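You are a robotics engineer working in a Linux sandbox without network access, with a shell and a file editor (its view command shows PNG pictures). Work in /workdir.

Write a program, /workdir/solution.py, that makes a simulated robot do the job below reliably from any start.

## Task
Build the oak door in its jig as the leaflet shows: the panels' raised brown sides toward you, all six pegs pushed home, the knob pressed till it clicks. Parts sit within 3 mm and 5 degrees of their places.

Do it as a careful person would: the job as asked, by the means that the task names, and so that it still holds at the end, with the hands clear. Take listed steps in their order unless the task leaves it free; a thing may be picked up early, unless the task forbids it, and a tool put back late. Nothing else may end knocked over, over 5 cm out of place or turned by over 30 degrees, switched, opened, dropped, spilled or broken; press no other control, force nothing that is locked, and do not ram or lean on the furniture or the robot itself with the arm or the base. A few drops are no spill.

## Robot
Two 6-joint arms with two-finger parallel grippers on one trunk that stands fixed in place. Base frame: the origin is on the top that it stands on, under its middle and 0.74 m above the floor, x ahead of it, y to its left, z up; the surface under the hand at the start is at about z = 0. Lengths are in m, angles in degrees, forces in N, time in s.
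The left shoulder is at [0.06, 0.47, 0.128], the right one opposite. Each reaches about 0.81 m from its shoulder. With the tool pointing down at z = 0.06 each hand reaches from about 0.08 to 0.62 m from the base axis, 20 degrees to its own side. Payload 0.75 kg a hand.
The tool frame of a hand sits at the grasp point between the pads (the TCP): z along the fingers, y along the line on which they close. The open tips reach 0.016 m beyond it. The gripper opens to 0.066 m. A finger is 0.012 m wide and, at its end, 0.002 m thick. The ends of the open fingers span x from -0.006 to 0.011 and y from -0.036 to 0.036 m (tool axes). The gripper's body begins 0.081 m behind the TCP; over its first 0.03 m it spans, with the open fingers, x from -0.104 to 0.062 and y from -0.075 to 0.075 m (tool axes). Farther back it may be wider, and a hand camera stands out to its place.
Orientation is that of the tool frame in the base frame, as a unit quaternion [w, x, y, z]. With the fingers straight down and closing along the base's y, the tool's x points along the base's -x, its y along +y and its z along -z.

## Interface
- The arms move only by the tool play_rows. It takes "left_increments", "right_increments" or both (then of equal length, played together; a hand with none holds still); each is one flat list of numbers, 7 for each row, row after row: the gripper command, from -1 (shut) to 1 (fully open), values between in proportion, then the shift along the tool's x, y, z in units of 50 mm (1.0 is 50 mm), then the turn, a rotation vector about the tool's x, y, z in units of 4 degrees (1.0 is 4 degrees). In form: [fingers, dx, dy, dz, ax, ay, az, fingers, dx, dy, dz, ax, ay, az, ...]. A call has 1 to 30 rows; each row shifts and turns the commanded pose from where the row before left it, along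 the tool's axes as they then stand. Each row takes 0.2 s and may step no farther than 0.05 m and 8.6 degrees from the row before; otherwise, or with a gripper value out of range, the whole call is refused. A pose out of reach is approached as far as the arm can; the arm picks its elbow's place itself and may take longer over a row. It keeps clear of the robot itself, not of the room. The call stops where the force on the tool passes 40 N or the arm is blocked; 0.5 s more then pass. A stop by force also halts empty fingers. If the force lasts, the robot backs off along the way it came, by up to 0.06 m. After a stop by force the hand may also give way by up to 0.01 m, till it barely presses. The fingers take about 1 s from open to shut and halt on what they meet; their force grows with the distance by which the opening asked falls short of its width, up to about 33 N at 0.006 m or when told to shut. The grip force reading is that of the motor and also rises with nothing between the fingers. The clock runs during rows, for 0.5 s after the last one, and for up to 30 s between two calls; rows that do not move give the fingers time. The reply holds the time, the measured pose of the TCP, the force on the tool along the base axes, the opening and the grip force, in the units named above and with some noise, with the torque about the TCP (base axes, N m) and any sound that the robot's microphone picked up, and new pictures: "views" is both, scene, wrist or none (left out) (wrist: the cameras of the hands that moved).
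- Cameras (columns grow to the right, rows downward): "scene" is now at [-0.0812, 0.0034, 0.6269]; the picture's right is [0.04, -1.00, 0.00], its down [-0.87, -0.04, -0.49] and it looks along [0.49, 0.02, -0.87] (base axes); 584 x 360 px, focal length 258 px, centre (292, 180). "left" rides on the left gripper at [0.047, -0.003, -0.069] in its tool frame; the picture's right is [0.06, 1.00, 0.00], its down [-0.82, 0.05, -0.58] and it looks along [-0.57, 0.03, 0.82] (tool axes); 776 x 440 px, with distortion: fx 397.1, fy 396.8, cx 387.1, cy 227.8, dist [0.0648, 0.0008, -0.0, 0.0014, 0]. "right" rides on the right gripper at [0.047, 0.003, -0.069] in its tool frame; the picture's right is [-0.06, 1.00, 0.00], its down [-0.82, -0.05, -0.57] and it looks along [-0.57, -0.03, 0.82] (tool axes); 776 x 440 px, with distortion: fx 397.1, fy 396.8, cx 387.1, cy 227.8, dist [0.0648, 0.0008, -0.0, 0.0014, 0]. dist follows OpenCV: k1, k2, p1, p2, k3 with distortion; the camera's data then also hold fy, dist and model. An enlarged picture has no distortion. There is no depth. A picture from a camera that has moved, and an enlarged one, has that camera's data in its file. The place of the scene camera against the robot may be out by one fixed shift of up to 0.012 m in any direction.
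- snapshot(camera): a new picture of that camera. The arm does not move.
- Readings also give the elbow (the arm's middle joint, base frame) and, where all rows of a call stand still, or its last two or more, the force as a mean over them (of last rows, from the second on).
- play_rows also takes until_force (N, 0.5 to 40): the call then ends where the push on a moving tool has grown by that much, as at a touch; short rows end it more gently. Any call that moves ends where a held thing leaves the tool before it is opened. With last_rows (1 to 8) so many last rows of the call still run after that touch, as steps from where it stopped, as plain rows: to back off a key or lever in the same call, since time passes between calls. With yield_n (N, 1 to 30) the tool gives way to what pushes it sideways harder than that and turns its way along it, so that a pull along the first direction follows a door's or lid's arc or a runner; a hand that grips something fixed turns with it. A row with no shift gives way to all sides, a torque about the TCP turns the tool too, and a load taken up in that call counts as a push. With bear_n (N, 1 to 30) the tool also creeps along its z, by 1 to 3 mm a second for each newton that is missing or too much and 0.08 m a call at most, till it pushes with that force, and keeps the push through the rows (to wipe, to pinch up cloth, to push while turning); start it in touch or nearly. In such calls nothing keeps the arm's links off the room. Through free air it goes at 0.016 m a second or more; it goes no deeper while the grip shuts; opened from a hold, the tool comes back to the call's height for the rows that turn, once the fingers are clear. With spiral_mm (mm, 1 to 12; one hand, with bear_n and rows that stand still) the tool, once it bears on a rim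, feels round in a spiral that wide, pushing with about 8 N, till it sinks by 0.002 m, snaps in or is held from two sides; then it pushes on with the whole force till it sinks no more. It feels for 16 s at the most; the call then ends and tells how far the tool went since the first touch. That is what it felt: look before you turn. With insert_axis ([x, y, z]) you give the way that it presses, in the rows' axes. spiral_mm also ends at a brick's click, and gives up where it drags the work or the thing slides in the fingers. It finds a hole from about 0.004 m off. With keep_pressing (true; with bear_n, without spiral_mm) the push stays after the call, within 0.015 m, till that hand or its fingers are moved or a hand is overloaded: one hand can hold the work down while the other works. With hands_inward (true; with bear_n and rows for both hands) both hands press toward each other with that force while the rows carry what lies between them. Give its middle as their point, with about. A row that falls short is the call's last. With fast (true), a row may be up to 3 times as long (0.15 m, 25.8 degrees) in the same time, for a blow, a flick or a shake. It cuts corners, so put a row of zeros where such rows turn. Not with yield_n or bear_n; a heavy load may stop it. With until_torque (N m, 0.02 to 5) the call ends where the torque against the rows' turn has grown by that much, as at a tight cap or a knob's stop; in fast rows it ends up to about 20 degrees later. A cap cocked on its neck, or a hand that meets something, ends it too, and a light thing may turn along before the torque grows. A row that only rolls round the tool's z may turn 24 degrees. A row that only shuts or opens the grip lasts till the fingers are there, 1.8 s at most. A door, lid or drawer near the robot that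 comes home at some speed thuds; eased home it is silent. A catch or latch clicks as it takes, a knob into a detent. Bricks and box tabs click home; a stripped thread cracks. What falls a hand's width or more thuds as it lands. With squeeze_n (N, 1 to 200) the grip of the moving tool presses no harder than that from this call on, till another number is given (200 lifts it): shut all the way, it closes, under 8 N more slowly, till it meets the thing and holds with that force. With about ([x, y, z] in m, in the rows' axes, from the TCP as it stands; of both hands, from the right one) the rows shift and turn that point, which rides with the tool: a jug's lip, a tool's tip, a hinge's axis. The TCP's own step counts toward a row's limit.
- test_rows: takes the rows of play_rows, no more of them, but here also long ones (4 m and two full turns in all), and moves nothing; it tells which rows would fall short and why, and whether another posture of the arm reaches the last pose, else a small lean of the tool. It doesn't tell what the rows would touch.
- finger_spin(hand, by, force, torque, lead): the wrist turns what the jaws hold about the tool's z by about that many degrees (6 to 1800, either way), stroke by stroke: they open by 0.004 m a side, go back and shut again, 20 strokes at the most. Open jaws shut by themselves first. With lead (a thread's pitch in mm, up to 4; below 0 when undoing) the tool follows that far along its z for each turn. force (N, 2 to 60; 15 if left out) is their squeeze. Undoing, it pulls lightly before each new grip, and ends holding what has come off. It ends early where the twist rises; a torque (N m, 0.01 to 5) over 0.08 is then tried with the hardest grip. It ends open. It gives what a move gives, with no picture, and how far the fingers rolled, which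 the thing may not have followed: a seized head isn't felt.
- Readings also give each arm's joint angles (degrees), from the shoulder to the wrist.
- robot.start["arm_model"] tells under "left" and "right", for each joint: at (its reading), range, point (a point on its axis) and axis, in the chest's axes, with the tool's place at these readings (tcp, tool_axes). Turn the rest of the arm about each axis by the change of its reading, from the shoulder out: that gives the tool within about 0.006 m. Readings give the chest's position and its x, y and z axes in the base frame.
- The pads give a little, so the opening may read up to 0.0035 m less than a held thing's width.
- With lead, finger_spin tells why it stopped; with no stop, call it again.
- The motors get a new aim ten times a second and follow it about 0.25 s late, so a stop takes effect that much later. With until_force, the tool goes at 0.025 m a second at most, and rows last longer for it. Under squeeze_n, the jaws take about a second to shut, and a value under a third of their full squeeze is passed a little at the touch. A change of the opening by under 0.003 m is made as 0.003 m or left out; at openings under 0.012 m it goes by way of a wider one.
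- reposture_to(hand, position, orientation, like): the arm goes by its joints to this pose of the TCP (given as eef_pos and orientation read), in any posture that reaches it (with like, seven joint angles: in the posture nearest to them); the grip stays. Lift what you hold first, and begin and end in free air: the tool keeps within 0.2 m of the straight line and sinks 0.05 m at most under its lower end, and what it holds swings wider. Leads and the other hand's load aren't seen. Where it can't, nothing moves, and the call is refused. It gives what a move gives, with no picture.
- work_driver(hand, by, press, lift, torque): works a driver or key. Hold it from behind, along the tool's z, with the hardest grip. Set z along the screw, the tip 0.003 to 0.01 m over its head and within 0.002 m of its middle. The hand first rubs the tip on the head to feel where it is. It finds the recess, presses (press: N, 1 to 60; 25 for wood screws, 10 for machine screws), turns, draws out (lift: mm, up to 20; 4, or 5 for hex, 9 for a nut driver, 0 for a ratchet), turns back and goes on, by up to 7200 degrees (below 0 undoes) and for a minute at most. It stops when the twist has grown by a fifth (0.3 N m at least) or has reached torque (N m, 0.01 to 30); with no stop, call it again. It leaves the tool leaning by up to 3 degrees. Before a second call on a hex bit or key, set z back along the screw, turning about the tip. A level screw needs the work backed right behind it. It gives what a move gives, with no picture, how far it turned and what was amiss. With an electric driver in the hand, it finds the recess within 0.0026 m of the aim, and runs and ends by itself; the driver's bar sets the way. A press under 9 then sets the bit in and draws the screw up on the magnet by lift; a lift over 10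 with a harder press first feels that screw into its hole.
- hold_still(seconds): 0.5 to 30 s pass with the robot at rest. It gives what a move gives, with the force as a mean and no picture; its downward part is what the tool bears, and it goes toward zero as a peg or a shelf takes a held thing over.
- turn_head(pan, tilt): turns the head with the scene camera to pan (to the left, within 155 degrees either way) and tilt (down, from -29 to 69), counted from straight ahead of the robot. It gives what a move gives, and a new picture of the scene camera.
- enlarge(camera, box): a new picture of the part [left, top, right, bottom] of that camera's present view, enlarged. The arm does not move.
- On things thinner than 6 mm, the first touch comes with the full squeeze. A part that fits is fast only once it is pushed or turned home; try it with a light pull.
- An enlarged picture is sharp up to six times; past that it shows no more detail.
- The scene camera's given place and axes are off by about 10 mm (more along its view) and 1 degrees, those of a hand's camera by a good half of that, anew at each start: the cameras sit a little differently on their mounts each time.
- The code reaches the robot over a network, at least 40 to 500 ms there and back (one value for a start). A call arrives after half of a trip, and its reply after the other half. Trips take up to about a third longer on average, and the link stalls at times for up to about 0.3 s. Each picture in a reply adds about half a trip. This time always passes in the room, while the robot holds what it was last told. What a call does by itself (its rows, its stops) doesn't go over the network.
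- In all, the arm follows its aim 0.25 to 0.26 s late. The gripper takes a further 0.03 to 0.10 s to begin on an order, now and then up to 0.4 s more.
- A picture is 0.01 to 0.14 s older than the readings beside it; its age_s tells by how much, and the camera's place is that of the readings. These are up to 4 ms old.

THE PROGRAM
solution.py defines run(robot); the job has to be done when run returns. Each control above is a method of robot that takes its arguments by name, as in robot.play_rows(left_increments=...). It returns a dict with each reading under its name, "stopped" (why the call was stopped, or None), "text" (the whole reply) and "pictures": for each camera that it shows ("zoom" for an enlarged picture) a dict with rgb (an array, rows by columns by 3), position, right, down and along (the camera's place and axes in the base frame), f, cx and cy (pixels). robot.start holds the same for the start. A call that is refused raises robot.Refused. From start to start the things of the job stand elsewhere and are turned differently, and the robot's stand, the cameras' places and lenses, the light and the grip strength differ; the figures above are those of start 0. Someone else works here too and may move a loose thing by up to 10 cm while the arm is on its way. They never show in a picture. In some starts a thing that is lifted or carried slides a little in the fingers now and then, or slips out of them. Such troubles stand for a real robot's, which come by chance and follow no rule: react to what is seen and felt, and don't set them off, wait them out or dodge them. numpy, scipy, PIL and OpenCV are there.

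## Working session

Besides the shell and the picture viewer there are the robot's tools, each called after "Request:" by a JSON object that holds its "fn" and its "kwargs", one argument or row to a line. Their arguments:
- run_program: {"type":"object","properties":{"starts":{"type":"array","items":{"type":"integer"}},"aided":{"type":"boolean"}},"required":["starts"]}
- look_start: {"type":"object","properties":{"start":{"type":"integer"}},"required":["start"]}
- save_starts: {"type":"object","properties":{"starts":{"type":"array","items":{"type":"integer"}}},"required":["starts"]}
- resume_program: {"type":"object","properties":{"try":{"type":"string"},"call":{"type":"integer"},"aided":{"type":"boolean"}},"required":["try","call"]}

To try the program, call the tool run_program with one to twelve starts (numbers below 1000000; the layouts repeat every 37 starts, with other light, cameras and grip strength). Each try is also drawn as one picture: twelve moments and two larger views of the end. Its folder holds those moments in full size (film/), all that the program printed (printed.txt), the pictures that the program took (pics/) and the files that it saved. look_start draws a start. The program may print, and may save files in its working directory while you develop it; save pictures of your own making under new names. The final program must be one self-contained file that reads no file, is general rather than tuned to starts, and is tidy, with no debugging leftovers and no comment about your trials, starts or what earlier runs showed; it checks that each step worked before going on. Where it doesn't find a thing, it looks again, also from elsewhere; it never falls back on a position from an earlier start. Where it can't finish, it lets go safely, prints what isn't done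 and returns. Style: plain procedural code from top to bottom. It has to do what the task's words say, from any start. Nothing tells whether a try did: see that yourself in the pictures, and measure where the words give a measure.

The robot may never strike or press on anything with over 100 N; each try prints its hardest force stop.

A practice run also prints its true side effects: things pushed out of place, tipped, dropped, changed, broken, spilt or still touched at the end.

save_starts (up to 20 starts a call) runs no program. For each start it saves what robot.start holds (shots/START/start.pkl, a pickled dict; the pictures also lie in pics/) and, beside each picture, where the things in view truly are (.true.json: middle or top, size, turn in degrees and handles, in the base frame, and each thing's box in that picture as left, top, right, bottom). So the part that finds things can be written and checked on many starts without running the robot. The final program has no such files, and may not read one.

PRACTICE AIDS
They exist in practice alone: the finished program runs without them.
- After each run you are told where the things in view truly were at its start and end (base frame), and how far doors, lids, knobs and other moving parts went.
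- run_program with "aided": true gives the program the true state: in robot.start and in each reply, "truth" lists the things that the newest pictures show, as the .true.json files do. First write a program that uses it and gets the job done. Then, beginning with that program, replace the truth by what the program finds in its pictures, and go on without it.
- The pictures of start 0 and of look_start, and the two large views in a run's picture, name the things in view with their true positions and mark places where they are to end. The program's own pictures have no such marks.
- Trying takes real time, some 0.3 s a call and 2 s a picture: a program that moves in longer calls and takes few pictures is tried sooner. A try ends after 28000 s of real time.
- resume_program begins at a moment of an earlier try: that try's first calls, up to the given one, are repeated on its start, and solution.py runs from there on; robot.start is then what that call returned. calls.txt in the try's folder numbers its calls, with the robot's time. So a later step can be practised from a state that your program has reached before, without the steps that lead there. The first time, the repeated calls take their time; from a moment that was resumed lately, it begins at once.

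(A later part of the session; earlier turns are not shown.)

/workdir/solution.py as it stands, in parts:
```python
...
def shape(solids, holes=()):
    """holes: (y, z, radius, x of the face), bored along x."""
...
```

Request:
{"fn": "run_program", "kwargs": {
  "starts": [113,227,341,455,569,683,797,911,1025,1139,1253,1367]
}}

```text
start 113: the program ran to its end; ended at 1846 s after 1066 calls; force stops 0; side effects: none; picture: runs/035_start113/film.png
truly, at the start (base frame, m): plain door stile middle [0.45, 0.22, 0.031], turned -90.0 degrees; knob stile middle [0.51, 0.22, 0.031], turned -90.0 degrees; end rail middle [0.461, -0.437, 0.01], turned 102.0 degrees; double-grooved rail middle [0.205, -0.299, 0.029], turned -105.0 degrees; end rail middle [0.197, -0.019, 0.01], turned -2.0 degrees; raised door panel middle [0.358, -0.3, 0.08], turned -90.0 degrees; raised door panel middle [0.433, -0.3, 0.08], turned -90.0 degrees; walnut peg middle [0.277, 0.298, 0.03], turned -90.0 degrees; walnut peg middle [0.277, 0.343, 0.03], turned -90.0 degrees; walnut peg middle [0.277, 0.388, 0.03], turned -90.0 degrees; walnut peg middle [0.277, 0.433, 0.03], turned -90.0 degrees; walnut peg middle [0.367, 0.298, 0.03], turned -90.0 degrees; walnut peg middle [0.367, 0.343, 0.03], turned -90.0 degrees; door knob middle [0.356, 0.433, 0.029], turned -90.0 degrees; door leaflet middle [0.663, -0.006, 0.133], turned -91.0 degrees
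truly, at the end (base frame, m): plain door stile middle [0.35, 0.031, 0.035], turned -90.0 degrees; knob stile middle [0.35, 0.031, 0.205], turned -90.0 degrees; end rail middle [0.35, -0.127, 0.12], turned 90.0 degrees; double-grooved rail middle [0.35, 0.031, 0.12], turned -90.0 degrees; end rail middle [0.35, 0.188, 0.12], turned -90.0 degrees; raised door panel middle [0.348, 0.11, 0.119], turned -90.0 degrees; raised door panel middle [0.348, -0.047, 0.119], turned -90.0 degrees; walnut peg middle [0.343, -0.127, 0.199], turned 100.0 degrees; walnut peg middle [0.343, 0.031, 0.04], turned -93.0 degrees; walnut peg middle [0.342, 0.189, 0.199], turned -93.0 degrees; walnut peg middle [0.342, 0.189, 0.04], turned -87.0 degrees; walnut peg middle [0.343, -0.126, 0.04], turned -100.0 degrees; walnut peg middle [0.342, 0.031, 0.199], turned -91.0 degrees; door knob middle [0.333, -0.049, 0.207], turned -90.0 degrees
The door is built.

start 227: the program ran to its end; ended at 2156 s after 1183 calls; force stops 0; side effects: none; picture: runs/035_start227/film.png
truly, at the start (base frame, m): plain door stile middle [0.45, 0.02, 0.031], turned -90.0 degrees; knob stile middle [0.51, 0.02, 0.031], turned -90.0 degrees; end rail middle [0.501, -0.378, 0.01], turned -135.0 degrees; double-grooved rail middle [0.301, -0.347, 0.033], turned 21.0 degrees; end rail middle [0.142, -0.652, 0.01], turned 23.0 degrees; raised door panel middle [0.358, -0.5, 0.08], turned -90.0 degrees; raised door panel middle [0.433, -0.5, 0.08], turned -90.0 degrees; walnut peg middle [0.277, 0.098, 0.03], turned -90.0 degrees; walnut peg middle [0.277, 0.143, 0.03], turned -90.0 degrees; walnut peg middle [0.277, 0.188, 0.03], turned -90.0 degrees; walnut peg middle [0.277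, 0.233, 0.03], turned -90.0 degrees; walnut peg middle [0.367, 0.098, 0.03], turned -90.0 degrees; walnut peg middle [0.367, 0.143, 0.03], turned -90.0 degrees; door knob middle [0.356, 0.233, 0.029], turned -90.0 degrees; door leaflet middle [0.661, -0.158, 0.133], turned -91.0 degrees
truly, at the end (base frame, m): plain door stile middle [0.35, -0.169, 0.035], turned -90.0 degrees; knob stile middle [0.35, -0.169, 0.205], turned -90.0 degrees; end rail middle [0.35, -0.012, 0.12], turned -90.0 degrees; double-grooved rail middle [0.35, -0.169, 0.12], turned 90.0 degrees; end rail middle [0.35, -0.326, 0.12], turned 90.0 degrees; raised door panel middle [0.348, -0.091, 0.119], turned -90.0 degrees; raised door panel middle [0.348, -0.248, 0.119], turned -90.0 degrees; walnut peg middle [0.343, -0.327, 0.199], turned -91.0 degrees; walnut peg middle [0.343, -0.169, 0.04], turned -94.0 degrees; walnut peg middle [0.343, -0.169, 0.199], turned -99.0 degrees; walnut peg middle [0.343, -0.012, 0.04], turned -90.0 degrees; walnut peg middle [0.343, -0.326, 0.04], turned -92.0 degrees; walnut peg middle [0.342, -0.011, 0.199], turned -100.0 degrees; door knob middle [0.333, -0.249, 0.207], turned -90.0 degrees
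Setback: the fingers don't find the rail 2 where it was
Setback: the fingers don't find the knob where it was
The door is built.

start 341: the program ran to its end; ended at 2218 s after 1237 calls; force stops 0; side effects: none; picture: runs/035_start341/film.png
truly, at the start (base frame, m): plain door stile middle [0.185, 0.291, 0.023], turned -90.0 degrees; knob stile middle [0.51, 0.32, 0.031], turned -90.0 degrees; end rail middle [0.265, -0.136, 0.044], turned 111.0 degrees; double-grooved rail middle [0.141, -0.292, 0.01], turned 14.0 degrees; end rail middle [0.12, -0.098, 0.01], turned -9.0 degrees; raised door panel middle [0.358, -0.2, 0.08], turned -90.0 degrees; raised door panel middle [0.433, -0.2, 0.08], turned -90.0 degrees; walnut peg middle [0.277, 0.398, 0.03], turned -90.0 degrees; walnut peg middle [0.277, 0.442, 0.03], turned -90.0 degrees; walnut peg middle [0.277, 0.488, 0.03], turned -90.0 degrees; walnut peg middle [0.277, 0.533, 0.03], turned -90.0 degrees; walnut peg middle [0.367, 0.397, 0.03], turned -90.0 degrees; walnut peg middle [0.367, 0.443, 0.03], turned -90.0 degrees; door knob middle [0.356, 0.533, 0.029], turned -90.0 degrees
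truly, at the end (base frame, m): plain door stile middle [0.35, 0.129, 0.035], turned 90.0 degrees; knob stile middle [0.35, 0.129, 0.205], turned -90.0 degrees; end rail middle [0.35, 0.287, 0.12], turned -90.0 degrees; double-grooved rail middle [0.35, 0.129, 0.12], turned -90.0 degrees; end rail middle [0.351, -0.028, 0.12], turned 90.0 degrees; raised door panel middle [0.348, 0.209, 0.119], turned -90.0 degrees; raised door panel middle [0.349, 0.051, 0.119], turned -90.0 degrees; walnut peg middle [0.344, -0.028, 0.04], turned -92.0 degrees; walnut peg middle [0.343, 0.129, 0.04], turned -90.0 degrees; walnut peg middle [0.343, 0.287, 0.04], turned -90.0 degrees; walnut peg middle [0.342, 0.286, 0.199], turned -83.0 degrees; walnut peg middle [0.343, -0.029, 0.199], turned -91.0 degrees; walnut peg middle [0.343, 0.129, 0.199], turned -91.0 degrees; door knob middle [0.333, 0.049, 0.207], turned -90.0 degrees
The door is built.

start 455: the program ran to its end; ended at 1708 s after 1011 calls; force stops 0; side effects: none; picture: runs/035_start455/film.png
truly, at the start (base frame, m): plain door stile middle [0.4, 0.17, 0.031], turned -90.0 degrees; knob stile middle [0.46, 0.17, 0.031], turned -90.0 degrees; end rail middle [0.468, -0.248, 0.01], turned -148.0 degrees; double-grooved rail middle [0.15, -0.052, 0.01], turned -151.0 degrees; end rail middle [0.406, -0.446, 0.081], turned 39.0 degrees; raised door panel middle [0.308, -0.35, 0.08], turned -90.0 degrees; raised door panel middle [0.382, -0.349, 0.08], turned -90.0 degrees; walnut peg middle [0.227, 0.248, 0.03], turned -90.0 degrees; walnut peg middle [0.227, 0.293, 0.03], turned -90.0 degrees; walnut peg middle [0.227, 0.338, 0.03], turned -90.0 degrees; walnut peg middle [0.227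, 0.383, 0.03], turned -90.0 degrees; walnut peg middle [0.317, 0.248, 0.03], turned -90.0 degrees; walnut peg middle [0.317, 0.293, 0.03], turned -90.0 degrees; door knob middle [0.306, 0.383, 0.029], turned -90.0 degrees; door leaflet middle [0.624, -0.08, 0.133], turned -90.0 degrees
truly, at the end (base frame, m): plain door stile middle [0.3, -0.02, 0.035], turned -90.0 degrees; knob stile middle [0.299, -0.021, 0.205], turned -90.0 degrees; end rail middle [0.3, -0.178, 0.12], turned 90.0 degrees; double-grooved rail middle [0.3, -0.021, 0.12], turned -90.0 degrees; end rail middle [0.3, 0.137, 0.12], turned -90.0 degrees; raised door panel middle [0.298, 0.058, 0.119], turned -90.0 degrees; raised door panel middle [0.298, -0.099, 0.119], turned -90.0 degrees; walnut peg middle [0.292, -0.178, 0.04], turned -92.0 degrees; walnut peg middle [0.293, -0.021, 0.04], turned -90.0 degrees; walnut peg middle [0.293, 0.137, 0.04], turned -90.0 degrees; walnut peg middle [0.292, 0.137, 0.199], turned -100.0 degrees; walnut peg middle [0.292, -0.178, 0.199], turned 91.0 degrees; walnut peg middle [0.292, -0.021, 0.199], turned -90.0 degrees; door knob middle [0.282, -0.101, 0.207], turned -90.0 degrees
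The door is built.

start 569: the program ran to its end; ended at 1904 s after 940 calls; force stops 0; side effects: none; picture: runs/035_start569/film.png
truly, at the start (base frame, m): plain door stile middle [0.45, 0.02, 0.031], turned -90.0 degrees; knob stile middle [0.51, 0.02, 0.031], turned -90.0 degrees; end rail middle [0.142, -0.144, 0.01], turned -124.0 degrees; double-grooved rail middle [0.483, -0.297, 0.01], turned 3.0 degrees; end rail middle [0.557, -0.547, 0.01], turned 45.0 degrees; raised door panel middle [0.358, -0.5, 0.08], turned -90.0 degrees; raised door panel middle [0.433, -0.5, 0.08], turned -90.0 degrees; walnut peg middle [0.277, 0.098, 0.03], turned -90.0 degrees; walnut peg middle [0.277, 0.142, 0.03], turned -90.0 degrees; walnut peg middle [0.277, 0.188, 0.03], turned -90.0 degrees; walnut peg middle [0.277, 0.233, 0.03], turned -90.0 degrees; walnut peg middle [0.367, 0.097, 0.03], turned -90.0 degrees; walnut peg middle [0.367, 0.143, 0.03], turned -90.0 degrees; door knob middle [0.356, 0.233, 0.029], turned -90.0 degrees; door leaflet middle [0.662, -0.198, 0.133], turned -86.0 degrees
truly, at the end (base frame, m): plain door stile middle [0.35, -0.17, 0.035], turned -90.0 degrees; knob stile middle [0.35, -0.17, 0.205], turned -90.0 degrees; end rail middle [0.35, -0.327, 0.12], turned 90.0 degrees; double-grooved rail middle [0.35, -0.169, 0.12], turned 90.0 degrees; end rail middle [0.35, -0.012, 0.12], turned -90.0 degrees; raised door panel middle [0.348, -0.091, 0.119], turned -90.0 degrees; raised door panel middle [0.348, -0.248, 0.119], turned -90.0 degrees; walnut peg middle [0.342, -0.327, 0.199], turned -92.0 degrees; walnut peg middle [0.343, -0.169, 0.04], turned -93.0 degrees; walnut peg middle [0.343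, -0.012, 0.04], turned -91.0 degrees; walnut peg middle [0.343, -0.012, 0.199], turned -99.0 degrees; walnut peg middle [0.342, -0.327, 0.04], turned -94.0 degrees; walnut peg middle [0.343, -0.169, 0.199], turned -100.0 degrees; door knob middle [0.333, -0.25, 0.207], turned -90.0 degrees
The door is built.

start 683: the program ran to its end; ended at 2608 s after 1428 calls; force stops 0; side effects: none; picture: runs/035_start683/film.png
truly, at the start (base frame, m): plain door stile middle [0.4, 0.17, 0.031], turned -90.0 degrees; knob stile middle [0.46, 0.17, 0.031], turned -90.0 degrees; end rail middle [0.357, -0.03, 0.044], turned -145.0 degrees; double-grooved rail middle [0.091, -0.275, 0.01], turned 151.0 degrees; end rail middle [0.324, 0.003, 0.042], turned -42.0 degrees; raised door panel middle [0.308, -0.35, 0.08], turned -90.0 degrees; raised door panel middle [0.383, -0.35, 0.08], turned -90.0 degrees; walnut peg middle [0.227, 0.248, 0.03], turned -90.0 degrees; walnut peg middle [0.227, 0.293, 0.03], turned -90.0 degrees; walnut peg middle [0.227, 0.338, 0.03], turned -90.0 degrees; walnut peg middle [0.227, 0.383, 0.03], turned -90.0 degrees; walnut peg middle [0.317, 0.248, 0.03], turned -90.0 degrees; walnut peg middle [0.317, 0.293, 0.03], turned -90.0 degrees; door knob middle [0.306, 0.383, 0.029], turned -90.0 degrees; door leaflet middle [0.62, -0.05, 0.133], turned -93.0 degrees
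truly, at the end (base frame, m): plain door stile middle [0.3, -0.019, 0.035], turned -90.0 degrees; knob stile middle [0.3, -0.02, 0.205], turned -90.0 degrees; end rail middle [0.3, 0.138, 0.12], turned -90.0 degrees; double-grooved rail middle [0.3, -0.02, 0.12], turned 90.0 degrees; end rail middle [0.3, -0.177, 0.12], turned 90.0 degrees; raised door panel middle [0.298, 0.06, 0.119], turned -90.0 degrees; raised door panel middle [0.298, -0.098, 0.119], turned -90.0 degrees; walnut peg middle [0.293, -0.177, 0.04], turned -93.0 degrees; walnut peg middle [0.293, -0.019, 0.04], turned -90.0 degrees; walnut peg middle [0.293, 0.138, 0.04], turned -94.0 degrees; walnut peg middle [0.293, 0.137, 0.199], turned -89.0 degrees; walnut peg middle [0.293, -0.177, 0.199], turned 93.0 degrees; walnut peg middle [0.292, -0.02, 0.199], turned -89.0 degrees; door knob middle [0.283, -0.1, 0.207], turned -90.0 degrees
Setback: the panel 1 won't go home
The door is built.

start 797: the program ran to its end; ended at 1722 s after 940 calls; force stops 0; side effects: none; picture: runs/035_start797/film.png
truly, at the start (base frame, m): plain door stile middle [0.46, -0.138, 0.027], turned 94.0 degrees; knob stile middle [0.51, 0.12, 0.031], turned -90.0 degrees; end rail middle [0.162, -0.129, 0.01], turned -88.0 degrees; double-grooved rail middle [0.171, -0.286, 0.01], turned -170.0 degrees; end rail middle [0.338, -0.323, 0.088], turned 68.0 degrees; raised door panel middle [0.36, -0.4, 0.08], turned -90.0 degrees; raised door panel middle [0.433, -0.4, 0.08], turned -90.0 degrees; walnut peg middle [0.277, 0.198, 0.03], turned -90.0 degrees; walnut peg middle [0.277, 0.243, 0.03], turned -90.0 degrees; walnut peg middle [0.277, 0.288, 0.03], turned -90.0 degrees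; walnut peg middle [0.277, 0.333, 0.03], turned -90.0 degrees; walnut peg middle [0.367, 0.198, 0.03], turned -90.0 degrees; walnut peg middle [0.367, 0.243, 0.03], turned -90.0 degrees; door knob middle [0.356, 0.333, 0.029], turned -90.0 degrees; door leaflet middle [0.658, -0.136, 0.133], turned -87.0 degrees
truly, at the end (base frame, m): plain door stile middle [0.35, -0.07, 0.035], turned 90.0 degrees; knob stile middle [0.35, -0.07, 0.205], turned -90.0 degrees; end rail middle [0.35, -0.227, 0.12], turned 90.0 degrees; double-grooved rail middle [0.35, -0.07, 0.12], turned 90.0 degrees; end rail middle [0.35, 0.088, 0.12], turned -90.0 degrees; raised door panel middle [0.348, 0.01, 0.119], turned -90.0 degrees; raised door panel middle [0.348, -0.148, 0.119], turned -90.0 degrees; walnut peg middle [0.342, -0.227, 0.04], turned -93.0 degrees; walnut peg middle [0.342, -0.07, 0.04], turned -93.0 degrees; walnut peg middle [0.343, 0.087, 0.04], turned -91.0 degrees; walnut peg middle [0.343, 0.088, 0.199], turned -91.0 degrees; walnut peg middle [0.342, -0.228, 0.199], turned 93.0 degrees; walnut peg middle [0.343, -0.07, 0.199], turned -88.0 degrees; door knob middle [0.333, -0.15, 0.207], turned -90.0 degrees
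The door is built.

start 911: the program ran to its end; ended at 2158 s after 1264 calls; force stops 0; side effects: none; picture: runs/035_start911/film.png
truly, at the start (base frame, m): plain door stile middle [0.45, 0.02, 0.031], turned -90.0 degrees; knob stile middle [0.51, 0.02, 0.031], turned -90.0 degrees; end rail middle [0.138, -0.652, 0.01], turned 1.0 degrees; double-grooved rail middle [0.483, -0.297, 0.029], turned 5.0 degrees; end rail middle [0.497, -0.291, 0.01], turned -158.0 degrees; raised door panel middle [0.358, -0.5, 0.08], turned -90.0 degrees; raised door panel middle [0.433, -0.5, 0.08], turned -90.0 degrees; walnut peg middle [0.277, 0.098, 0.03], turned -90.0 degrees; walnut peg middle [0.277, 0.143, 0.03], turned -90.0 degrees; walnut peg middle [0.277, 0.188, 0.03], turned -90.0 degrees; walnut peg middle [0.277, 0.233, 0.03], turned -90.0 degrees; walnut peg middle [0.367, 0.098, 0.03], turned -90.0 degrees; walnut peg middle [0.367, 0.143, 0.03], turned -90.0 degrees; door knob middle [0.356, 0.233, 0.029], turned -90.0 degrees; door leaflet middle [0.674, -0.23, 0.133], turned -90.0 degrees
truly, at the end (base frame, m): plain door stile middle [0.35, -0.169, 0.035], turned -90.0 degrees; knob stile middle [0.35, -0.169, 0.205], turned -90.0 degrees; end rail middle [0.35, -0.326, 0.12], turned 90.0 degrees; double-grooved rail middle [0.35, -0.169, 0.12], turned -90.0 degrees; end rail middle [0.35, -0.012, 0.12], turned -90.0 degrees; raised door panel middle [0.348, -0.09, 0.119], turned -90.0 degrees; raised door panel middle [0.348, -0.247, 0.119], turned -90.0 degrees; walnut peg middle [0.343, -0.326, 0.199], turned -91.0 degrees; walnut peg middle [0.342, -0.169, 0.04], turned -95.0 degrees; walnut peg middle [0.342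, -0.012, 0.04], turned -92.0 degrees; walnut peg middle [0.343, -0.011, 0.199], turned -100.0 degrees; walnut peg middle [0.342, -0.327, 0.04], turned -92.0 degrees; walnut peg middle [0.343, -0.169, 0.199], turned -102.0 degrees; door knob middle [0.333, -0.249, 0.207], turned 90.0 degrees
The door is built.

start 1025: the program ran to its end; ended at 2483 s after 1079 calls; force stops 0; side effects: none; picture: runs/035_start1025/film.png
truly, at the start (base frame, m): plain door stile middle [0.45, 0.32, 0.031], turned -90.0 degrees; knob stile middle [0.51, 0.32, 0.031], turned -90.0 degrees; end rail middle [0.43, 0.105, 0.037], turned 34.0 degrees; double-grooved rail middle [0.333, -0.383, 0.01], turned 95.0 degrees; end rail middle [0.39, 0.15, 0.042], turned 35.0 degrees; raised door panel middle [0.358, -0.2, 0.08], turned -90.0 degrees; raised door panel middle [0.433, -0.2, 0.08], turned -90.0 degrees; walnut peg middle [0.277, 0.398, 0.03], turned -90.0 degrees; walnut peg middle [0.277, 0.443, 0.03], turned -90.0 degrees; walnut peg middle [0.277, 0.488, 0.03], turned -90.0 degrees; walnut peg middle [0.277, 0.533, 0.03], turned -90.0 degrees; walnut peg middle [0.367, 0.398, 0.03], turned -90.0 degrees; walnut peg middle [0.367, 0.443, 0.03], turned -90.0 degrees; door knob middle [0.356, 0.533, 0.029], turned -90.0 degrees; door leaflet middle [0.656, 0.117, 0.133], turned -92.0 degrees
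truly, at the end (base frame, m): plain door stile middle [0.35, 0.13, 0.035], turned 90.0 degrees; knob stile middle [0.349, 0.129, 0.205], turned -90.0 degrees; end rail middle [0.349, 0.287, 0.12], turned -90.0 degrees; double-grooved rail middle [0.349, 0.129, 0.12], turned -90.0 degrees; end rail middle [0.35, -0.028, 0.12], turned 90.0 degrees; raised door panel middle [0.348, 0.208, 0.119], turned -90.0 degrees; raised door panel middle [0.348, 0.05, 0.119], turned -90.0 degrees; walnut peg middle [0.342, -0.028, 0.04], turned -93.0 degrees; walnut peg middle [0.343, 0.13, 0.04], turned -93.0 degrees; walnut peg middle [0.343, 0.287, 0.04], turned -91.0 degrees; walnut peg middle [0.342, 0.286, 0.199], turned -80.0 degrees; walnut peg middle [0.343, -0.028, 0.199], turned -92.0 degrees; walnut peg middle [0.342, 0.128, 0.199], turned -90.0 degrees; door knob middle [0.332, 0.049, 0.207], turned -90.0 degrees
The door is built.

start 1139: the program ran to its end; ended at 1830 s after 1051 calls; force stops 0; side effects: none; picture: runs/035_start1139/film.png
truly, at the start (base frame, m): plain door stile middle [0.45, 0.12, 0.031], turned -90.0 degrees; knob stile middle [0.51, 0.12, 0.031], turned -90.0 degrees; end rail middle [0.183, -0.243, 0.02], turned -16.0 degrees; double-grooved rail middle [0.264, -0.254, 0.028], turned -85.0 degrees; end rail middle [0.129, -0.112, 0.01], turned 170.0 degrees; raised door panel middle [0.358, -0.4, 0.08], turned -90.0 degrees; raised door panel middle [0.433, -0.4, 0.08], turned -90.0 degrees; walnut peg middle [0.277, 0.198, 0.03], turned -90.0 degrees; walnut peg middle [0.277, 0.242, 0.03], turned -90.0 degrees; walnut peg middle [0.277, 0.288, 0.03], turned -90.0 degrees; walnut peg middle [0.277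, 0.333, 0.03], turned -90.0 degrees; walnut peg middle [0.367, 0.197, 0.03], turned -90.0 degrees; walnut peg middle [0.367, 0.243, 0.03], turned -90.0 degrees; door knob middle [0.356, 0.333, 0.029], turned -90.0 degrees; door leaflet middle [0.669, -0.092, 0.133], turned -87.0 degrees
truly, at the end (base frame, m): plain door stile middle [0.35, -0.07, 0.035], turned -90.0 degrees; knob stile middle [0.349, -0.07, 0.205], turned -90.0 degrees; end rail middle [0.35, -0.227, 0.12], turned 90.0 degrees; double-grooved rail middle [0.35, -0.07, 0.12], turned -90.0 degrees; end rail middle [0.35, 0.088, 0.12], turned -90.0 degrees; raised door panel middle [0.348, 0.009, 0.119], turned -90.0 degrees; raised door panel middle [0.348, -0.148, 0.119], turned -90.0 degrees; walnut peg middle [0.343, -0.227, 0.04], turned -93.0 degrees; walnut peg middle [0.343, -0.07, 0.04], turned -90.0 degrees; walnut peg middle [0.343, 0.087, 0.04], turned -91.0 degrees; walnut peg middle [0.343, 0.087, 0.199], turned -89.0 degrees; walnut peg middle [0.343, -0.227, 0.199], turned 92.0 degrees; walnut peg middle [0.342, -0.07, 0.199], turned -94.0 degrees; door knob middle [0.332, -0.15, 0.207], turned -90.0 degrees
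The door is built.

start 1253: the program ran to its end; ended at 2288 s after 1028 calls; force stops 0; side effects: none; picture: runs/035_start1253/film.png
truly, at the start (base frame, m): plain door stile middle [0.45, 0.22, 0.031], turned -90.0 degrees; knob stile middle [0.51, 0.22, 0.031], turned -90.0 degrees; end rail middle [0.487, -0.084, 0.01], turned -17.0 degrees; double-grooved rail middle [0.165, -0.244, 0.01], turned 168.0 degrees; end rail middle [0.489, -0.045, 0.03], turned 82.0 degrees; raised door panel middle [0.358, -0.3, 0.08], turned -90.0 degrees; raised door panel middle [0.433, -0.3, 0.08], turned -90.0 degrees; walnut peg middle [0.277, 0.298, 0.03], turned -90.0 degrees; walnut peg middle [0.277, 0.343, 0.03], turned -90.0 degrees; walnut peg middle [0.277, 0.388, 0.03], turned -90.0 degrees; walnut peg middle [0.277, 0.433, 0.03], turned -90.0 degrees; walnut peg middle [0.367, 0.298, 0.03], turned -90.0 degrees; walnut peg middle [0.367, 0.343, 0.03], turned -90.0 degrees; door knob middle [0.356, 0.433, 0.029], turned -90.0 degrees; door leaflet middle [0.66, -0.054, 0.133], turned -87.0 degrees
truly, at the end (base frame, m): plain door stile middle [0.35, 0.03, 0.035], turned -90.0 degrees; knob stile middle [0.349, 0.029, 0.205], turned -90.0 degrees; end rail middle [0.35, -0.128, 0.12], turned 90.0 degrees; double-grooved rail middle [0.35, 0.029, 0.12], turned -90.0 degrees; end rail middle [0.349, 0.187, 0.12], turned -90.0 degrees; raised door panel middle [0.348, 0.108, 0.119], turned -90.0 degrees; raised door panel middle [0.348, -0.049, 0.119], turned -90.0 degrees; walnut peg middle [0.343, -0.128, 0.199], turned 100.0 degrees; walnut peg middle [0.342, 0.03, 0.04], turned -91.0 degrees; walnut peg middle [0.342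, 0.187, 0.199], turned -93.0 degrees; walnut peg middle [0.342, 0.188, 0.04], turned -88.0 degrees; walnut peg middle [0.343, -0.128, 0.04], turned -99.0 degrees; walnut peg middle [0.342, 0.029, 0.199], turned -90.0 degrees; door knob middle [0.332, -0.051, 0.207], turned -90.0 degrees
The door is built.

start 1367: the program ran to its end; ended at 2611 s after 1228 calls; force stops 0; side effects: none; picture: runs/035_start1367/film.png
truly, at the start (base frame, m): plain door stile middle [0.155, 0.032, 0.023], turned 82.0 degrees; knob stile middle [0.46, 0.17, 0.031], turned -90.0 degrees; end rail middle [0.037, -0.165, 0.01], turned 33.0 degrees; double-grooved rail middle [0.261, -0.516, 0.01], turned -55.0 degrees; end rail middle [0.073, -0.179, 0.029], turned -7.0 degrees; raised door panel middle [0.308, -0.35, 0.08], turned -90.0 degrees; raised door panel middle [0.383, -0.35, 0.08], turned -90.0 degrees; walnut peg middle [0.227, 0.248, 0.03], turned -90.0 degrees; walnut peg middle [0.227, 0.293, 0.03], turned -90.0 degrees; walnut peg middle [0.227, 0.338, 0.03], turned -90.0 degrees; walnut peg middle [0.227, 0.383, 0.03], turned -90.0 degrees; walnut peg middle [0.317, 0.248, 0.03], turned -90.0 degrees; walnut peg middle [0.317, 0.293, 0.03], turned -90.0 degrees; door knob middle [0.306, 0.383, 0.029], turned -90.0 degrees; door leaflet middle [0.618, -0.141, 0.133], turned -87.0 degrees
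truly, at the end (base frame, m): plain door stile middle [0.3, -0.019, 0.035], turned 90.0 degrees; knob stile middle [0.3, -0.019, 0.205], turned -90.0 degrees; end rail middle [0.3, 0.139, 0.12], turned -90.0 degrees; double-grooved rail middle [0.3, -0.019, 0.12], turned -90.0 degrees; end rail middle [0.3, -0.176, 0.12], turned 90.0 degrees; raised door panel middle [0.298, 0.06, 0.119], turned -90.0 degrees; raised door panel middle [0.298, -0.097, 0.119], turned -90.0 degrees; walnut peg middle [0.293, -0.176, 0.04], turned -93.0 degrees; walnut peg middle [0.293, -0.019, 0.04], turned -91.0 degrees; walnut peg middle [0.292, 0.138, 0.04], turned -92.0 degrees; walnut peg middle [0.292, 0.139, 0.199], turned 100.0 degrees; walnut peg middle [0.292, -0.176, 0.199], turned 95.0 degrees; walnut peg middle [0.292, -0.019, 0.199], turned -90.0 degrees; door knob middle [0.282, -0.099, 0.207], turned 90.0 degrees
Setback: the fingers don't find the rail 3 where it was
The door is built.
```

```bash
cd /workdir; cmp solution.py old/final_0311.py && echo same; ls runs/035_start113 runs/035_start113/film; ./py 60 - <<'E'
import cv2,numpy as np,glob
ims=[]
for s in [113, 227, 341, 455, 569, 683, 797, 911, 1025, 1139, 1253, 1367]:
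    f=sorted(glob.glob('runs/035_start%d/film/*'%s));f=[x for x in f if x.endswith(('png','jpg'))]
    im=cv2.imread([x for x in f if 'end' not in x.split('/')[-1]][-1]);h,w=im.shape[:2]
    im=cv2.resize(im[int(h*.12):int(h*.68),int(w*.2):int(w*.8)],(520,300),interpolation=cv2.INTER_CUBIC);cv2.putText(im,str(s),(5,20),0,0.7,(0,255,255),2);ims.append(im)
cv2.imwrite('v/a.png',np.vstack([np.hstack(ims[k:k+3]) for k in range(0,12,3)]))
E
for s in 113 227 341 455 569 683 797 911 1025 1139 1253 1367; do echo $s $(grep -ciE 'thud|left the tool' runs/035_start$s/calls.txt runs/035_start$s/printed.txt | cut -d: -f2); done; head -3 runs/035_start113/calls.txt
```

```text
same
runs/035_start113:
calls.txt
film
film.png
pics
printed.txt
solution.py

runs/035_start113/film:
00_0s.png
01_59s.png
02_95s.png
03_198s.png
04_288s.png
05_461s.png
06_641s.png
07_930s.png
08_1085s.png
09_1338s.png
10_1562s.png
11_1846s.png
113 0 0
227 0 0
341 0 0
455 0 0
569 0 0
683 0 0
797 0 0
911 0 0
1025 0 0
1139 0 0
1253 0 0
1367 0 0
1 6.6 s play_rows
2 7.7 s play_rows
3 14.3 s play_rows
```

View /workdir/v/a.png

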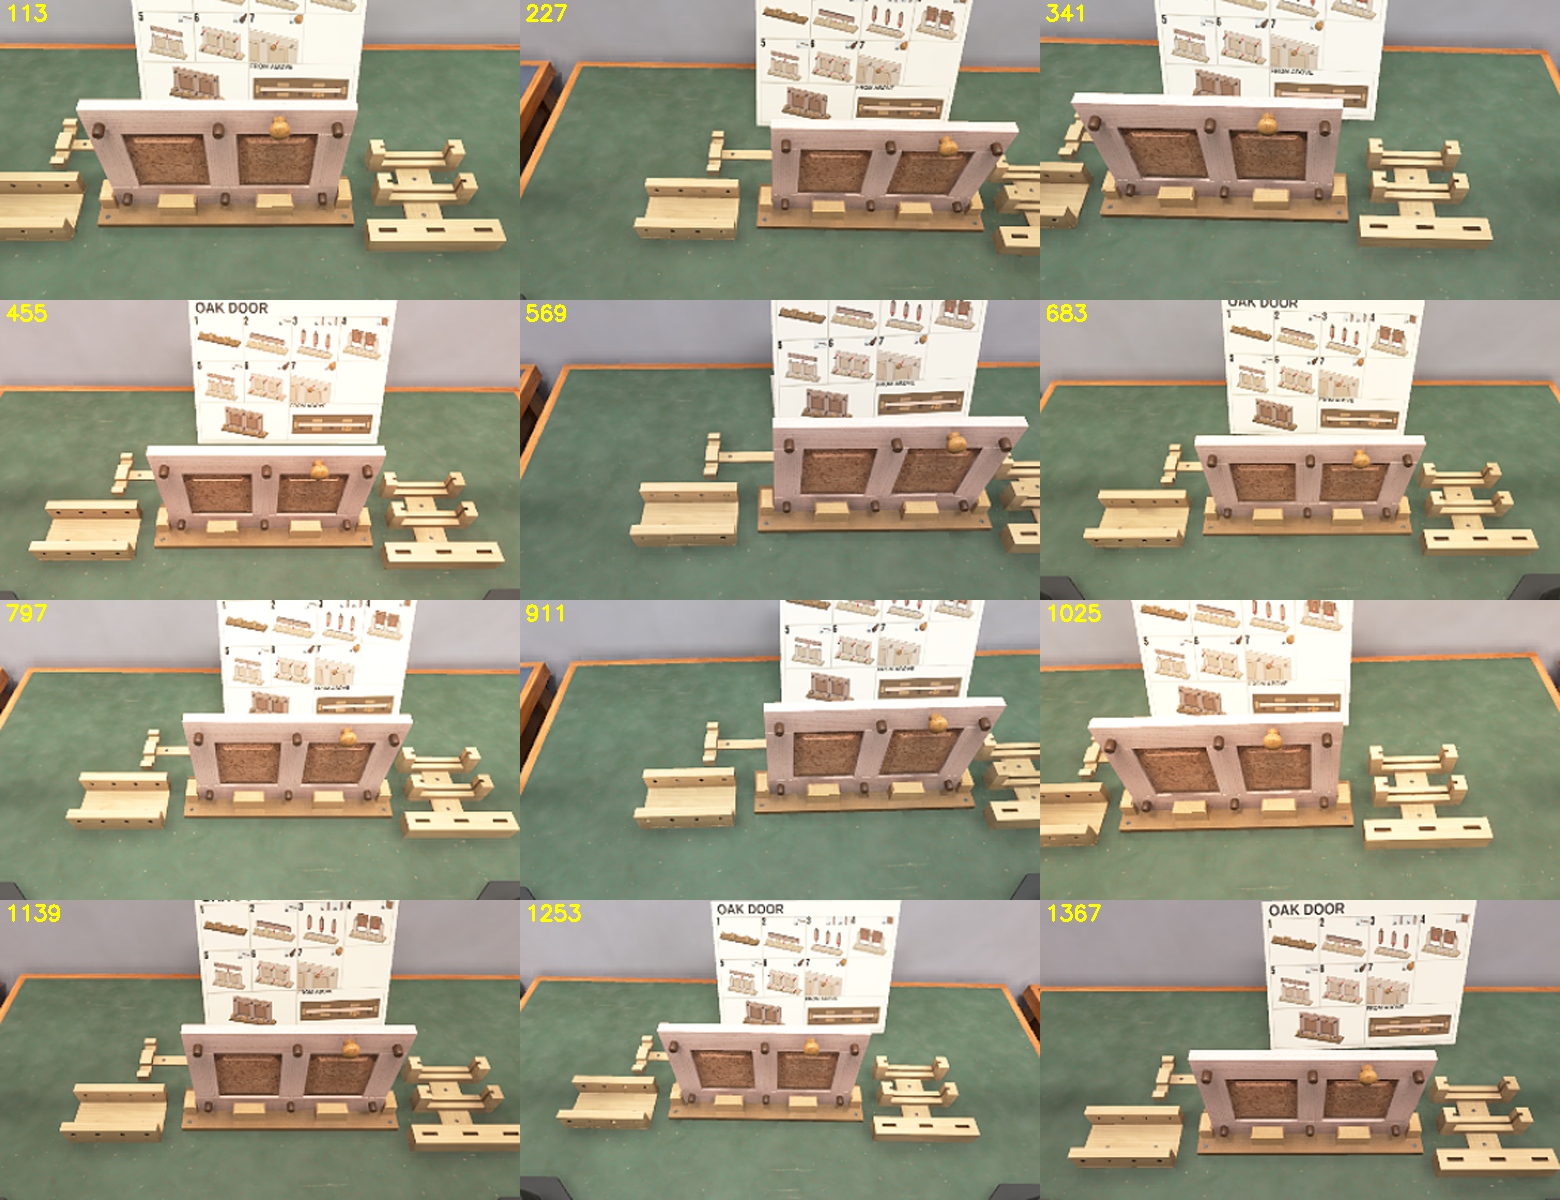

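View /workdir/runs/035_start683/film.png

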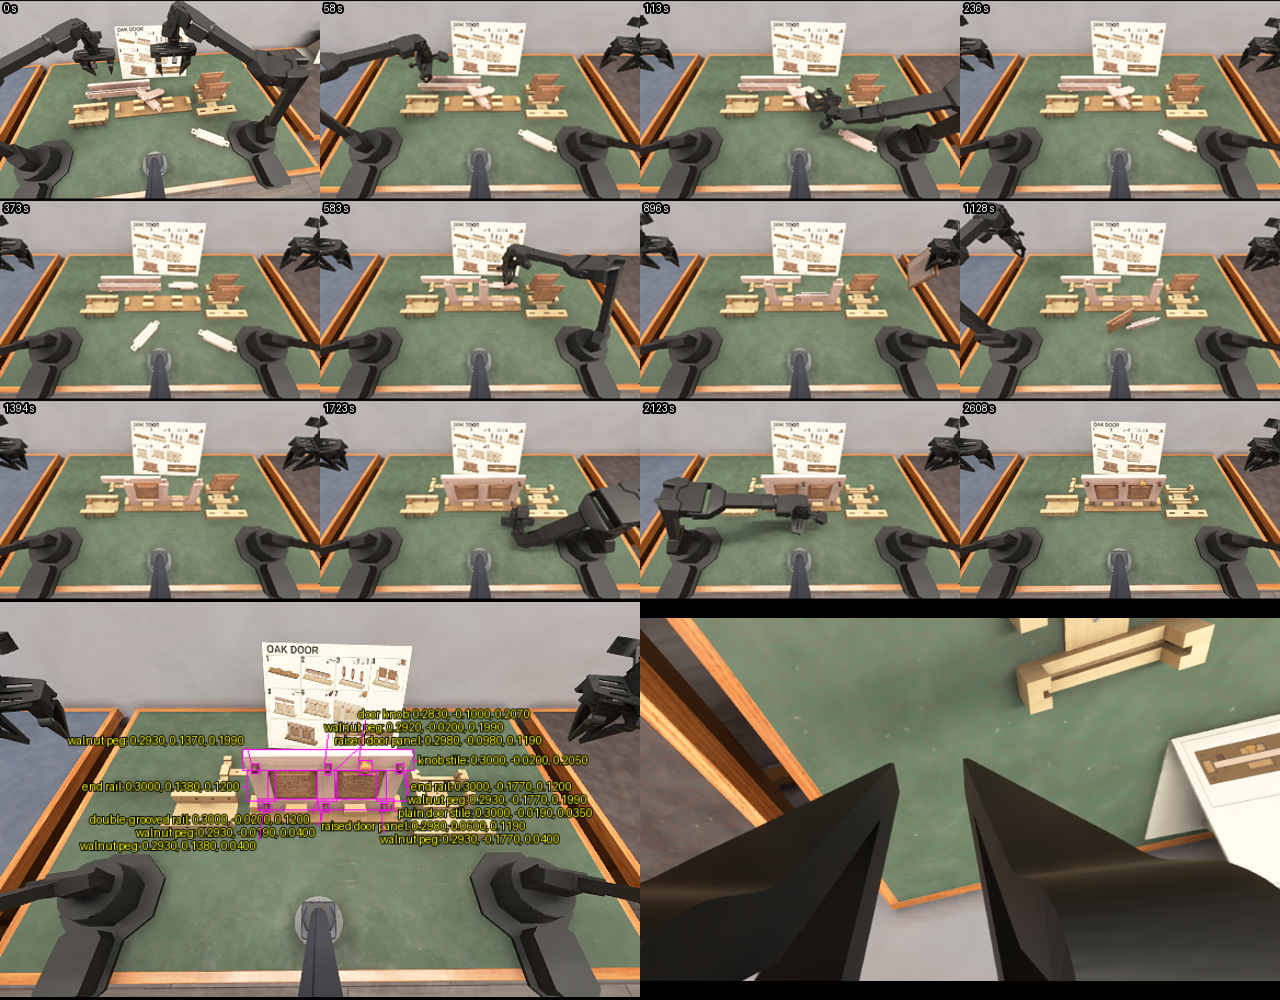

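```bash
cd /workdir; ./py 100 - <<'E'
import cv2,numpy as np,glob,json,os
d='runs/035_start683'
calls=[l.split() for l in open(d+'/calls.txt')]
print([ (c[0],c[1]) for c in calls if 575<float(c[1])<900][::25])
fs=sorted((int(os.path.basename(f).split('_')[0]),f) for f in glob.glob(d+'/pics/*_zoom.json'))
heads=[(k,f) for k,f in fs if json.load(open(f))['position'][2]>0.55 and 330<k<560]
print(len(heads),[k for k,f in heads])
sel=heads[::max(1,len(heads)//24)][:24]
ims=[]
for k,f in sel:
    im=cv2.resize(cv2.imread(f[:-4]+'png'),(390,240));cv2.putText(im,str(k),(5,20),0,0.7,(0,255,255),2);ims.append(im)
while len(ims)%4: ims.append(ims[-1]*0)
cv2.imwrite('v/a.png',np.vstack([np.hstack(ims[k:k+4]) for k in range(0,len(ims),4)]))
E
```

```text
[('308', '576.3'), ('333', '617.9'), ('358', '656.1'), ('383', '696.1'), ('408', '743.8'), ('433', '783.4'), ('458', '818.3'), ('483', '867.4'), ('508', '898.5')]
41 [334, 337, 341, 360, 367, 371, 383, 386, 390, 400, 403, 406, 411, 417, 422, 433, 439, 452, 455, 460, 464, 478, 481, 488, 491, 498, 502, 515, 518, 524, 533, 535, 536, 537, 551, 552, 553, 554, 555, 556, 557]
```

View /workdir/v/a.png

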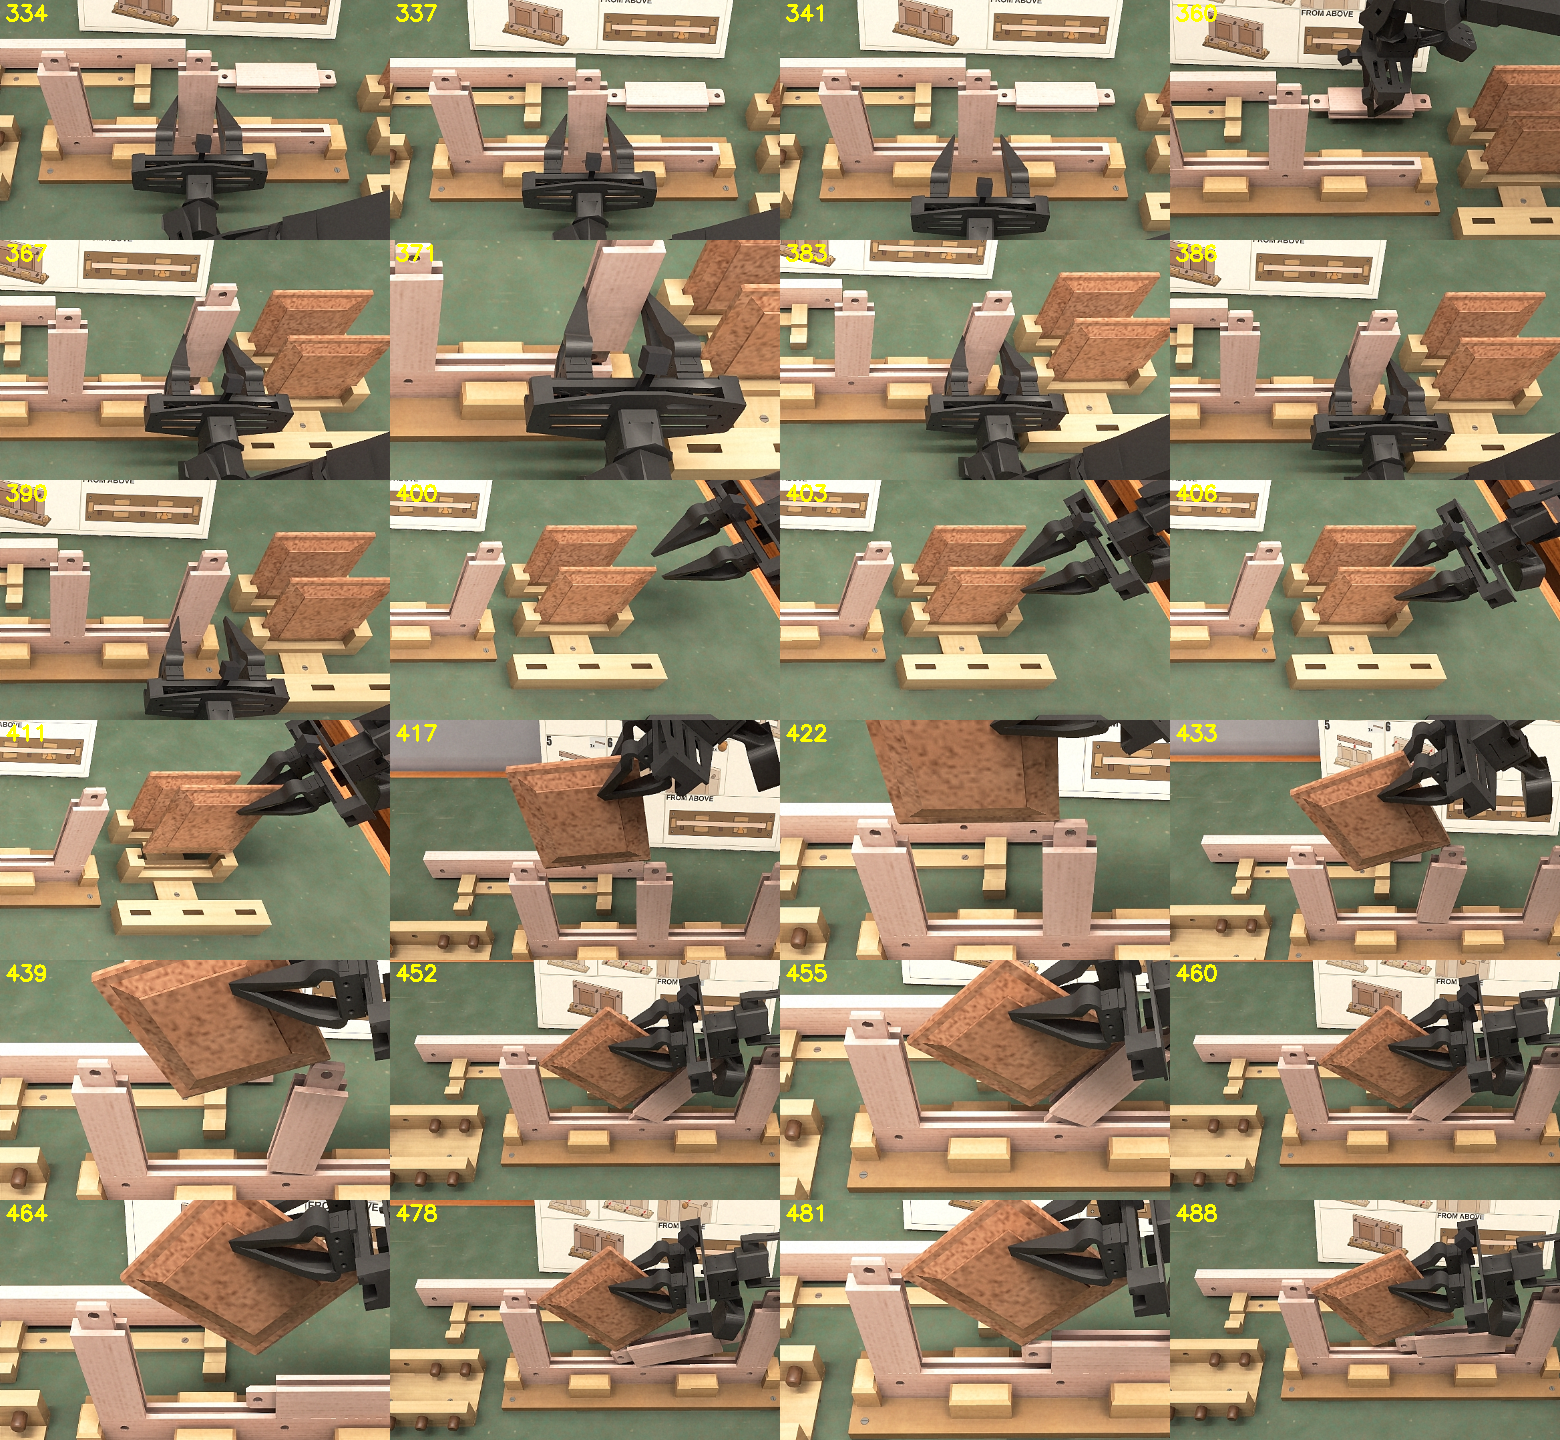

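```bash
cd /workdir; ./py 100 - <<'E'
import cv2,numpy as np,glob
rows=[]
for s in [227,1367,341,911]:
    f=sorted(glob.glob('runs/035_start%d/film/*.png'%s));ims=[]
    for x in f:
        im=cv2.imread(x);h,w=im.shape[:2];im=cv2.resize(im[int(h*.15):int(h*.9),int(w*.15):int(w*.9)],(300,186),interpolation=cv2.INTER_AREA)
        cv2.putText(im,'%d %s'%(s,x.split('_')[-1][:-4]),(3,14),0,0.5,(0,255,255),1);ims.append(im)
    rows+=[np.hstack(ims[:6]),np.hstack(ims[6:])]
cv2.imwrite('v/a.png',np.vstack(rows))
E
head -30 solution.py; grep -nE '#' solution.py | grep -viE '^\d+:# -{10}' | grep -iE 'start [0-9]|trial|run [0-9]|earlier|debug|todo|dev' | head
```

```text
import contextlib
import itertools
import math
from types import SimpleNamespace as Record

import cv2
import numpy as np
from scipy.spatial import ConvexHull
from scipy.spatial.transform import Rotation

MM = 0.001
DEG = math.pi / 180
EX, EY, EZ = np.eye(3)


# ---------------------------------------------------------------- poses (4 x 4 matrices)

def pose(position=(0, 0, 0), rotation=None):
    T = np.eye(4)
    T[:3, 3] = position
    if rotation is not None:
        T[:3, :3] = rotation
    return T


def rot(vector):
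    return cv2.Rodrigues(np.asarray(vector, float).reshape(3, 1))[0]


def rotvec(R):grep: warning: stray \ before d
```

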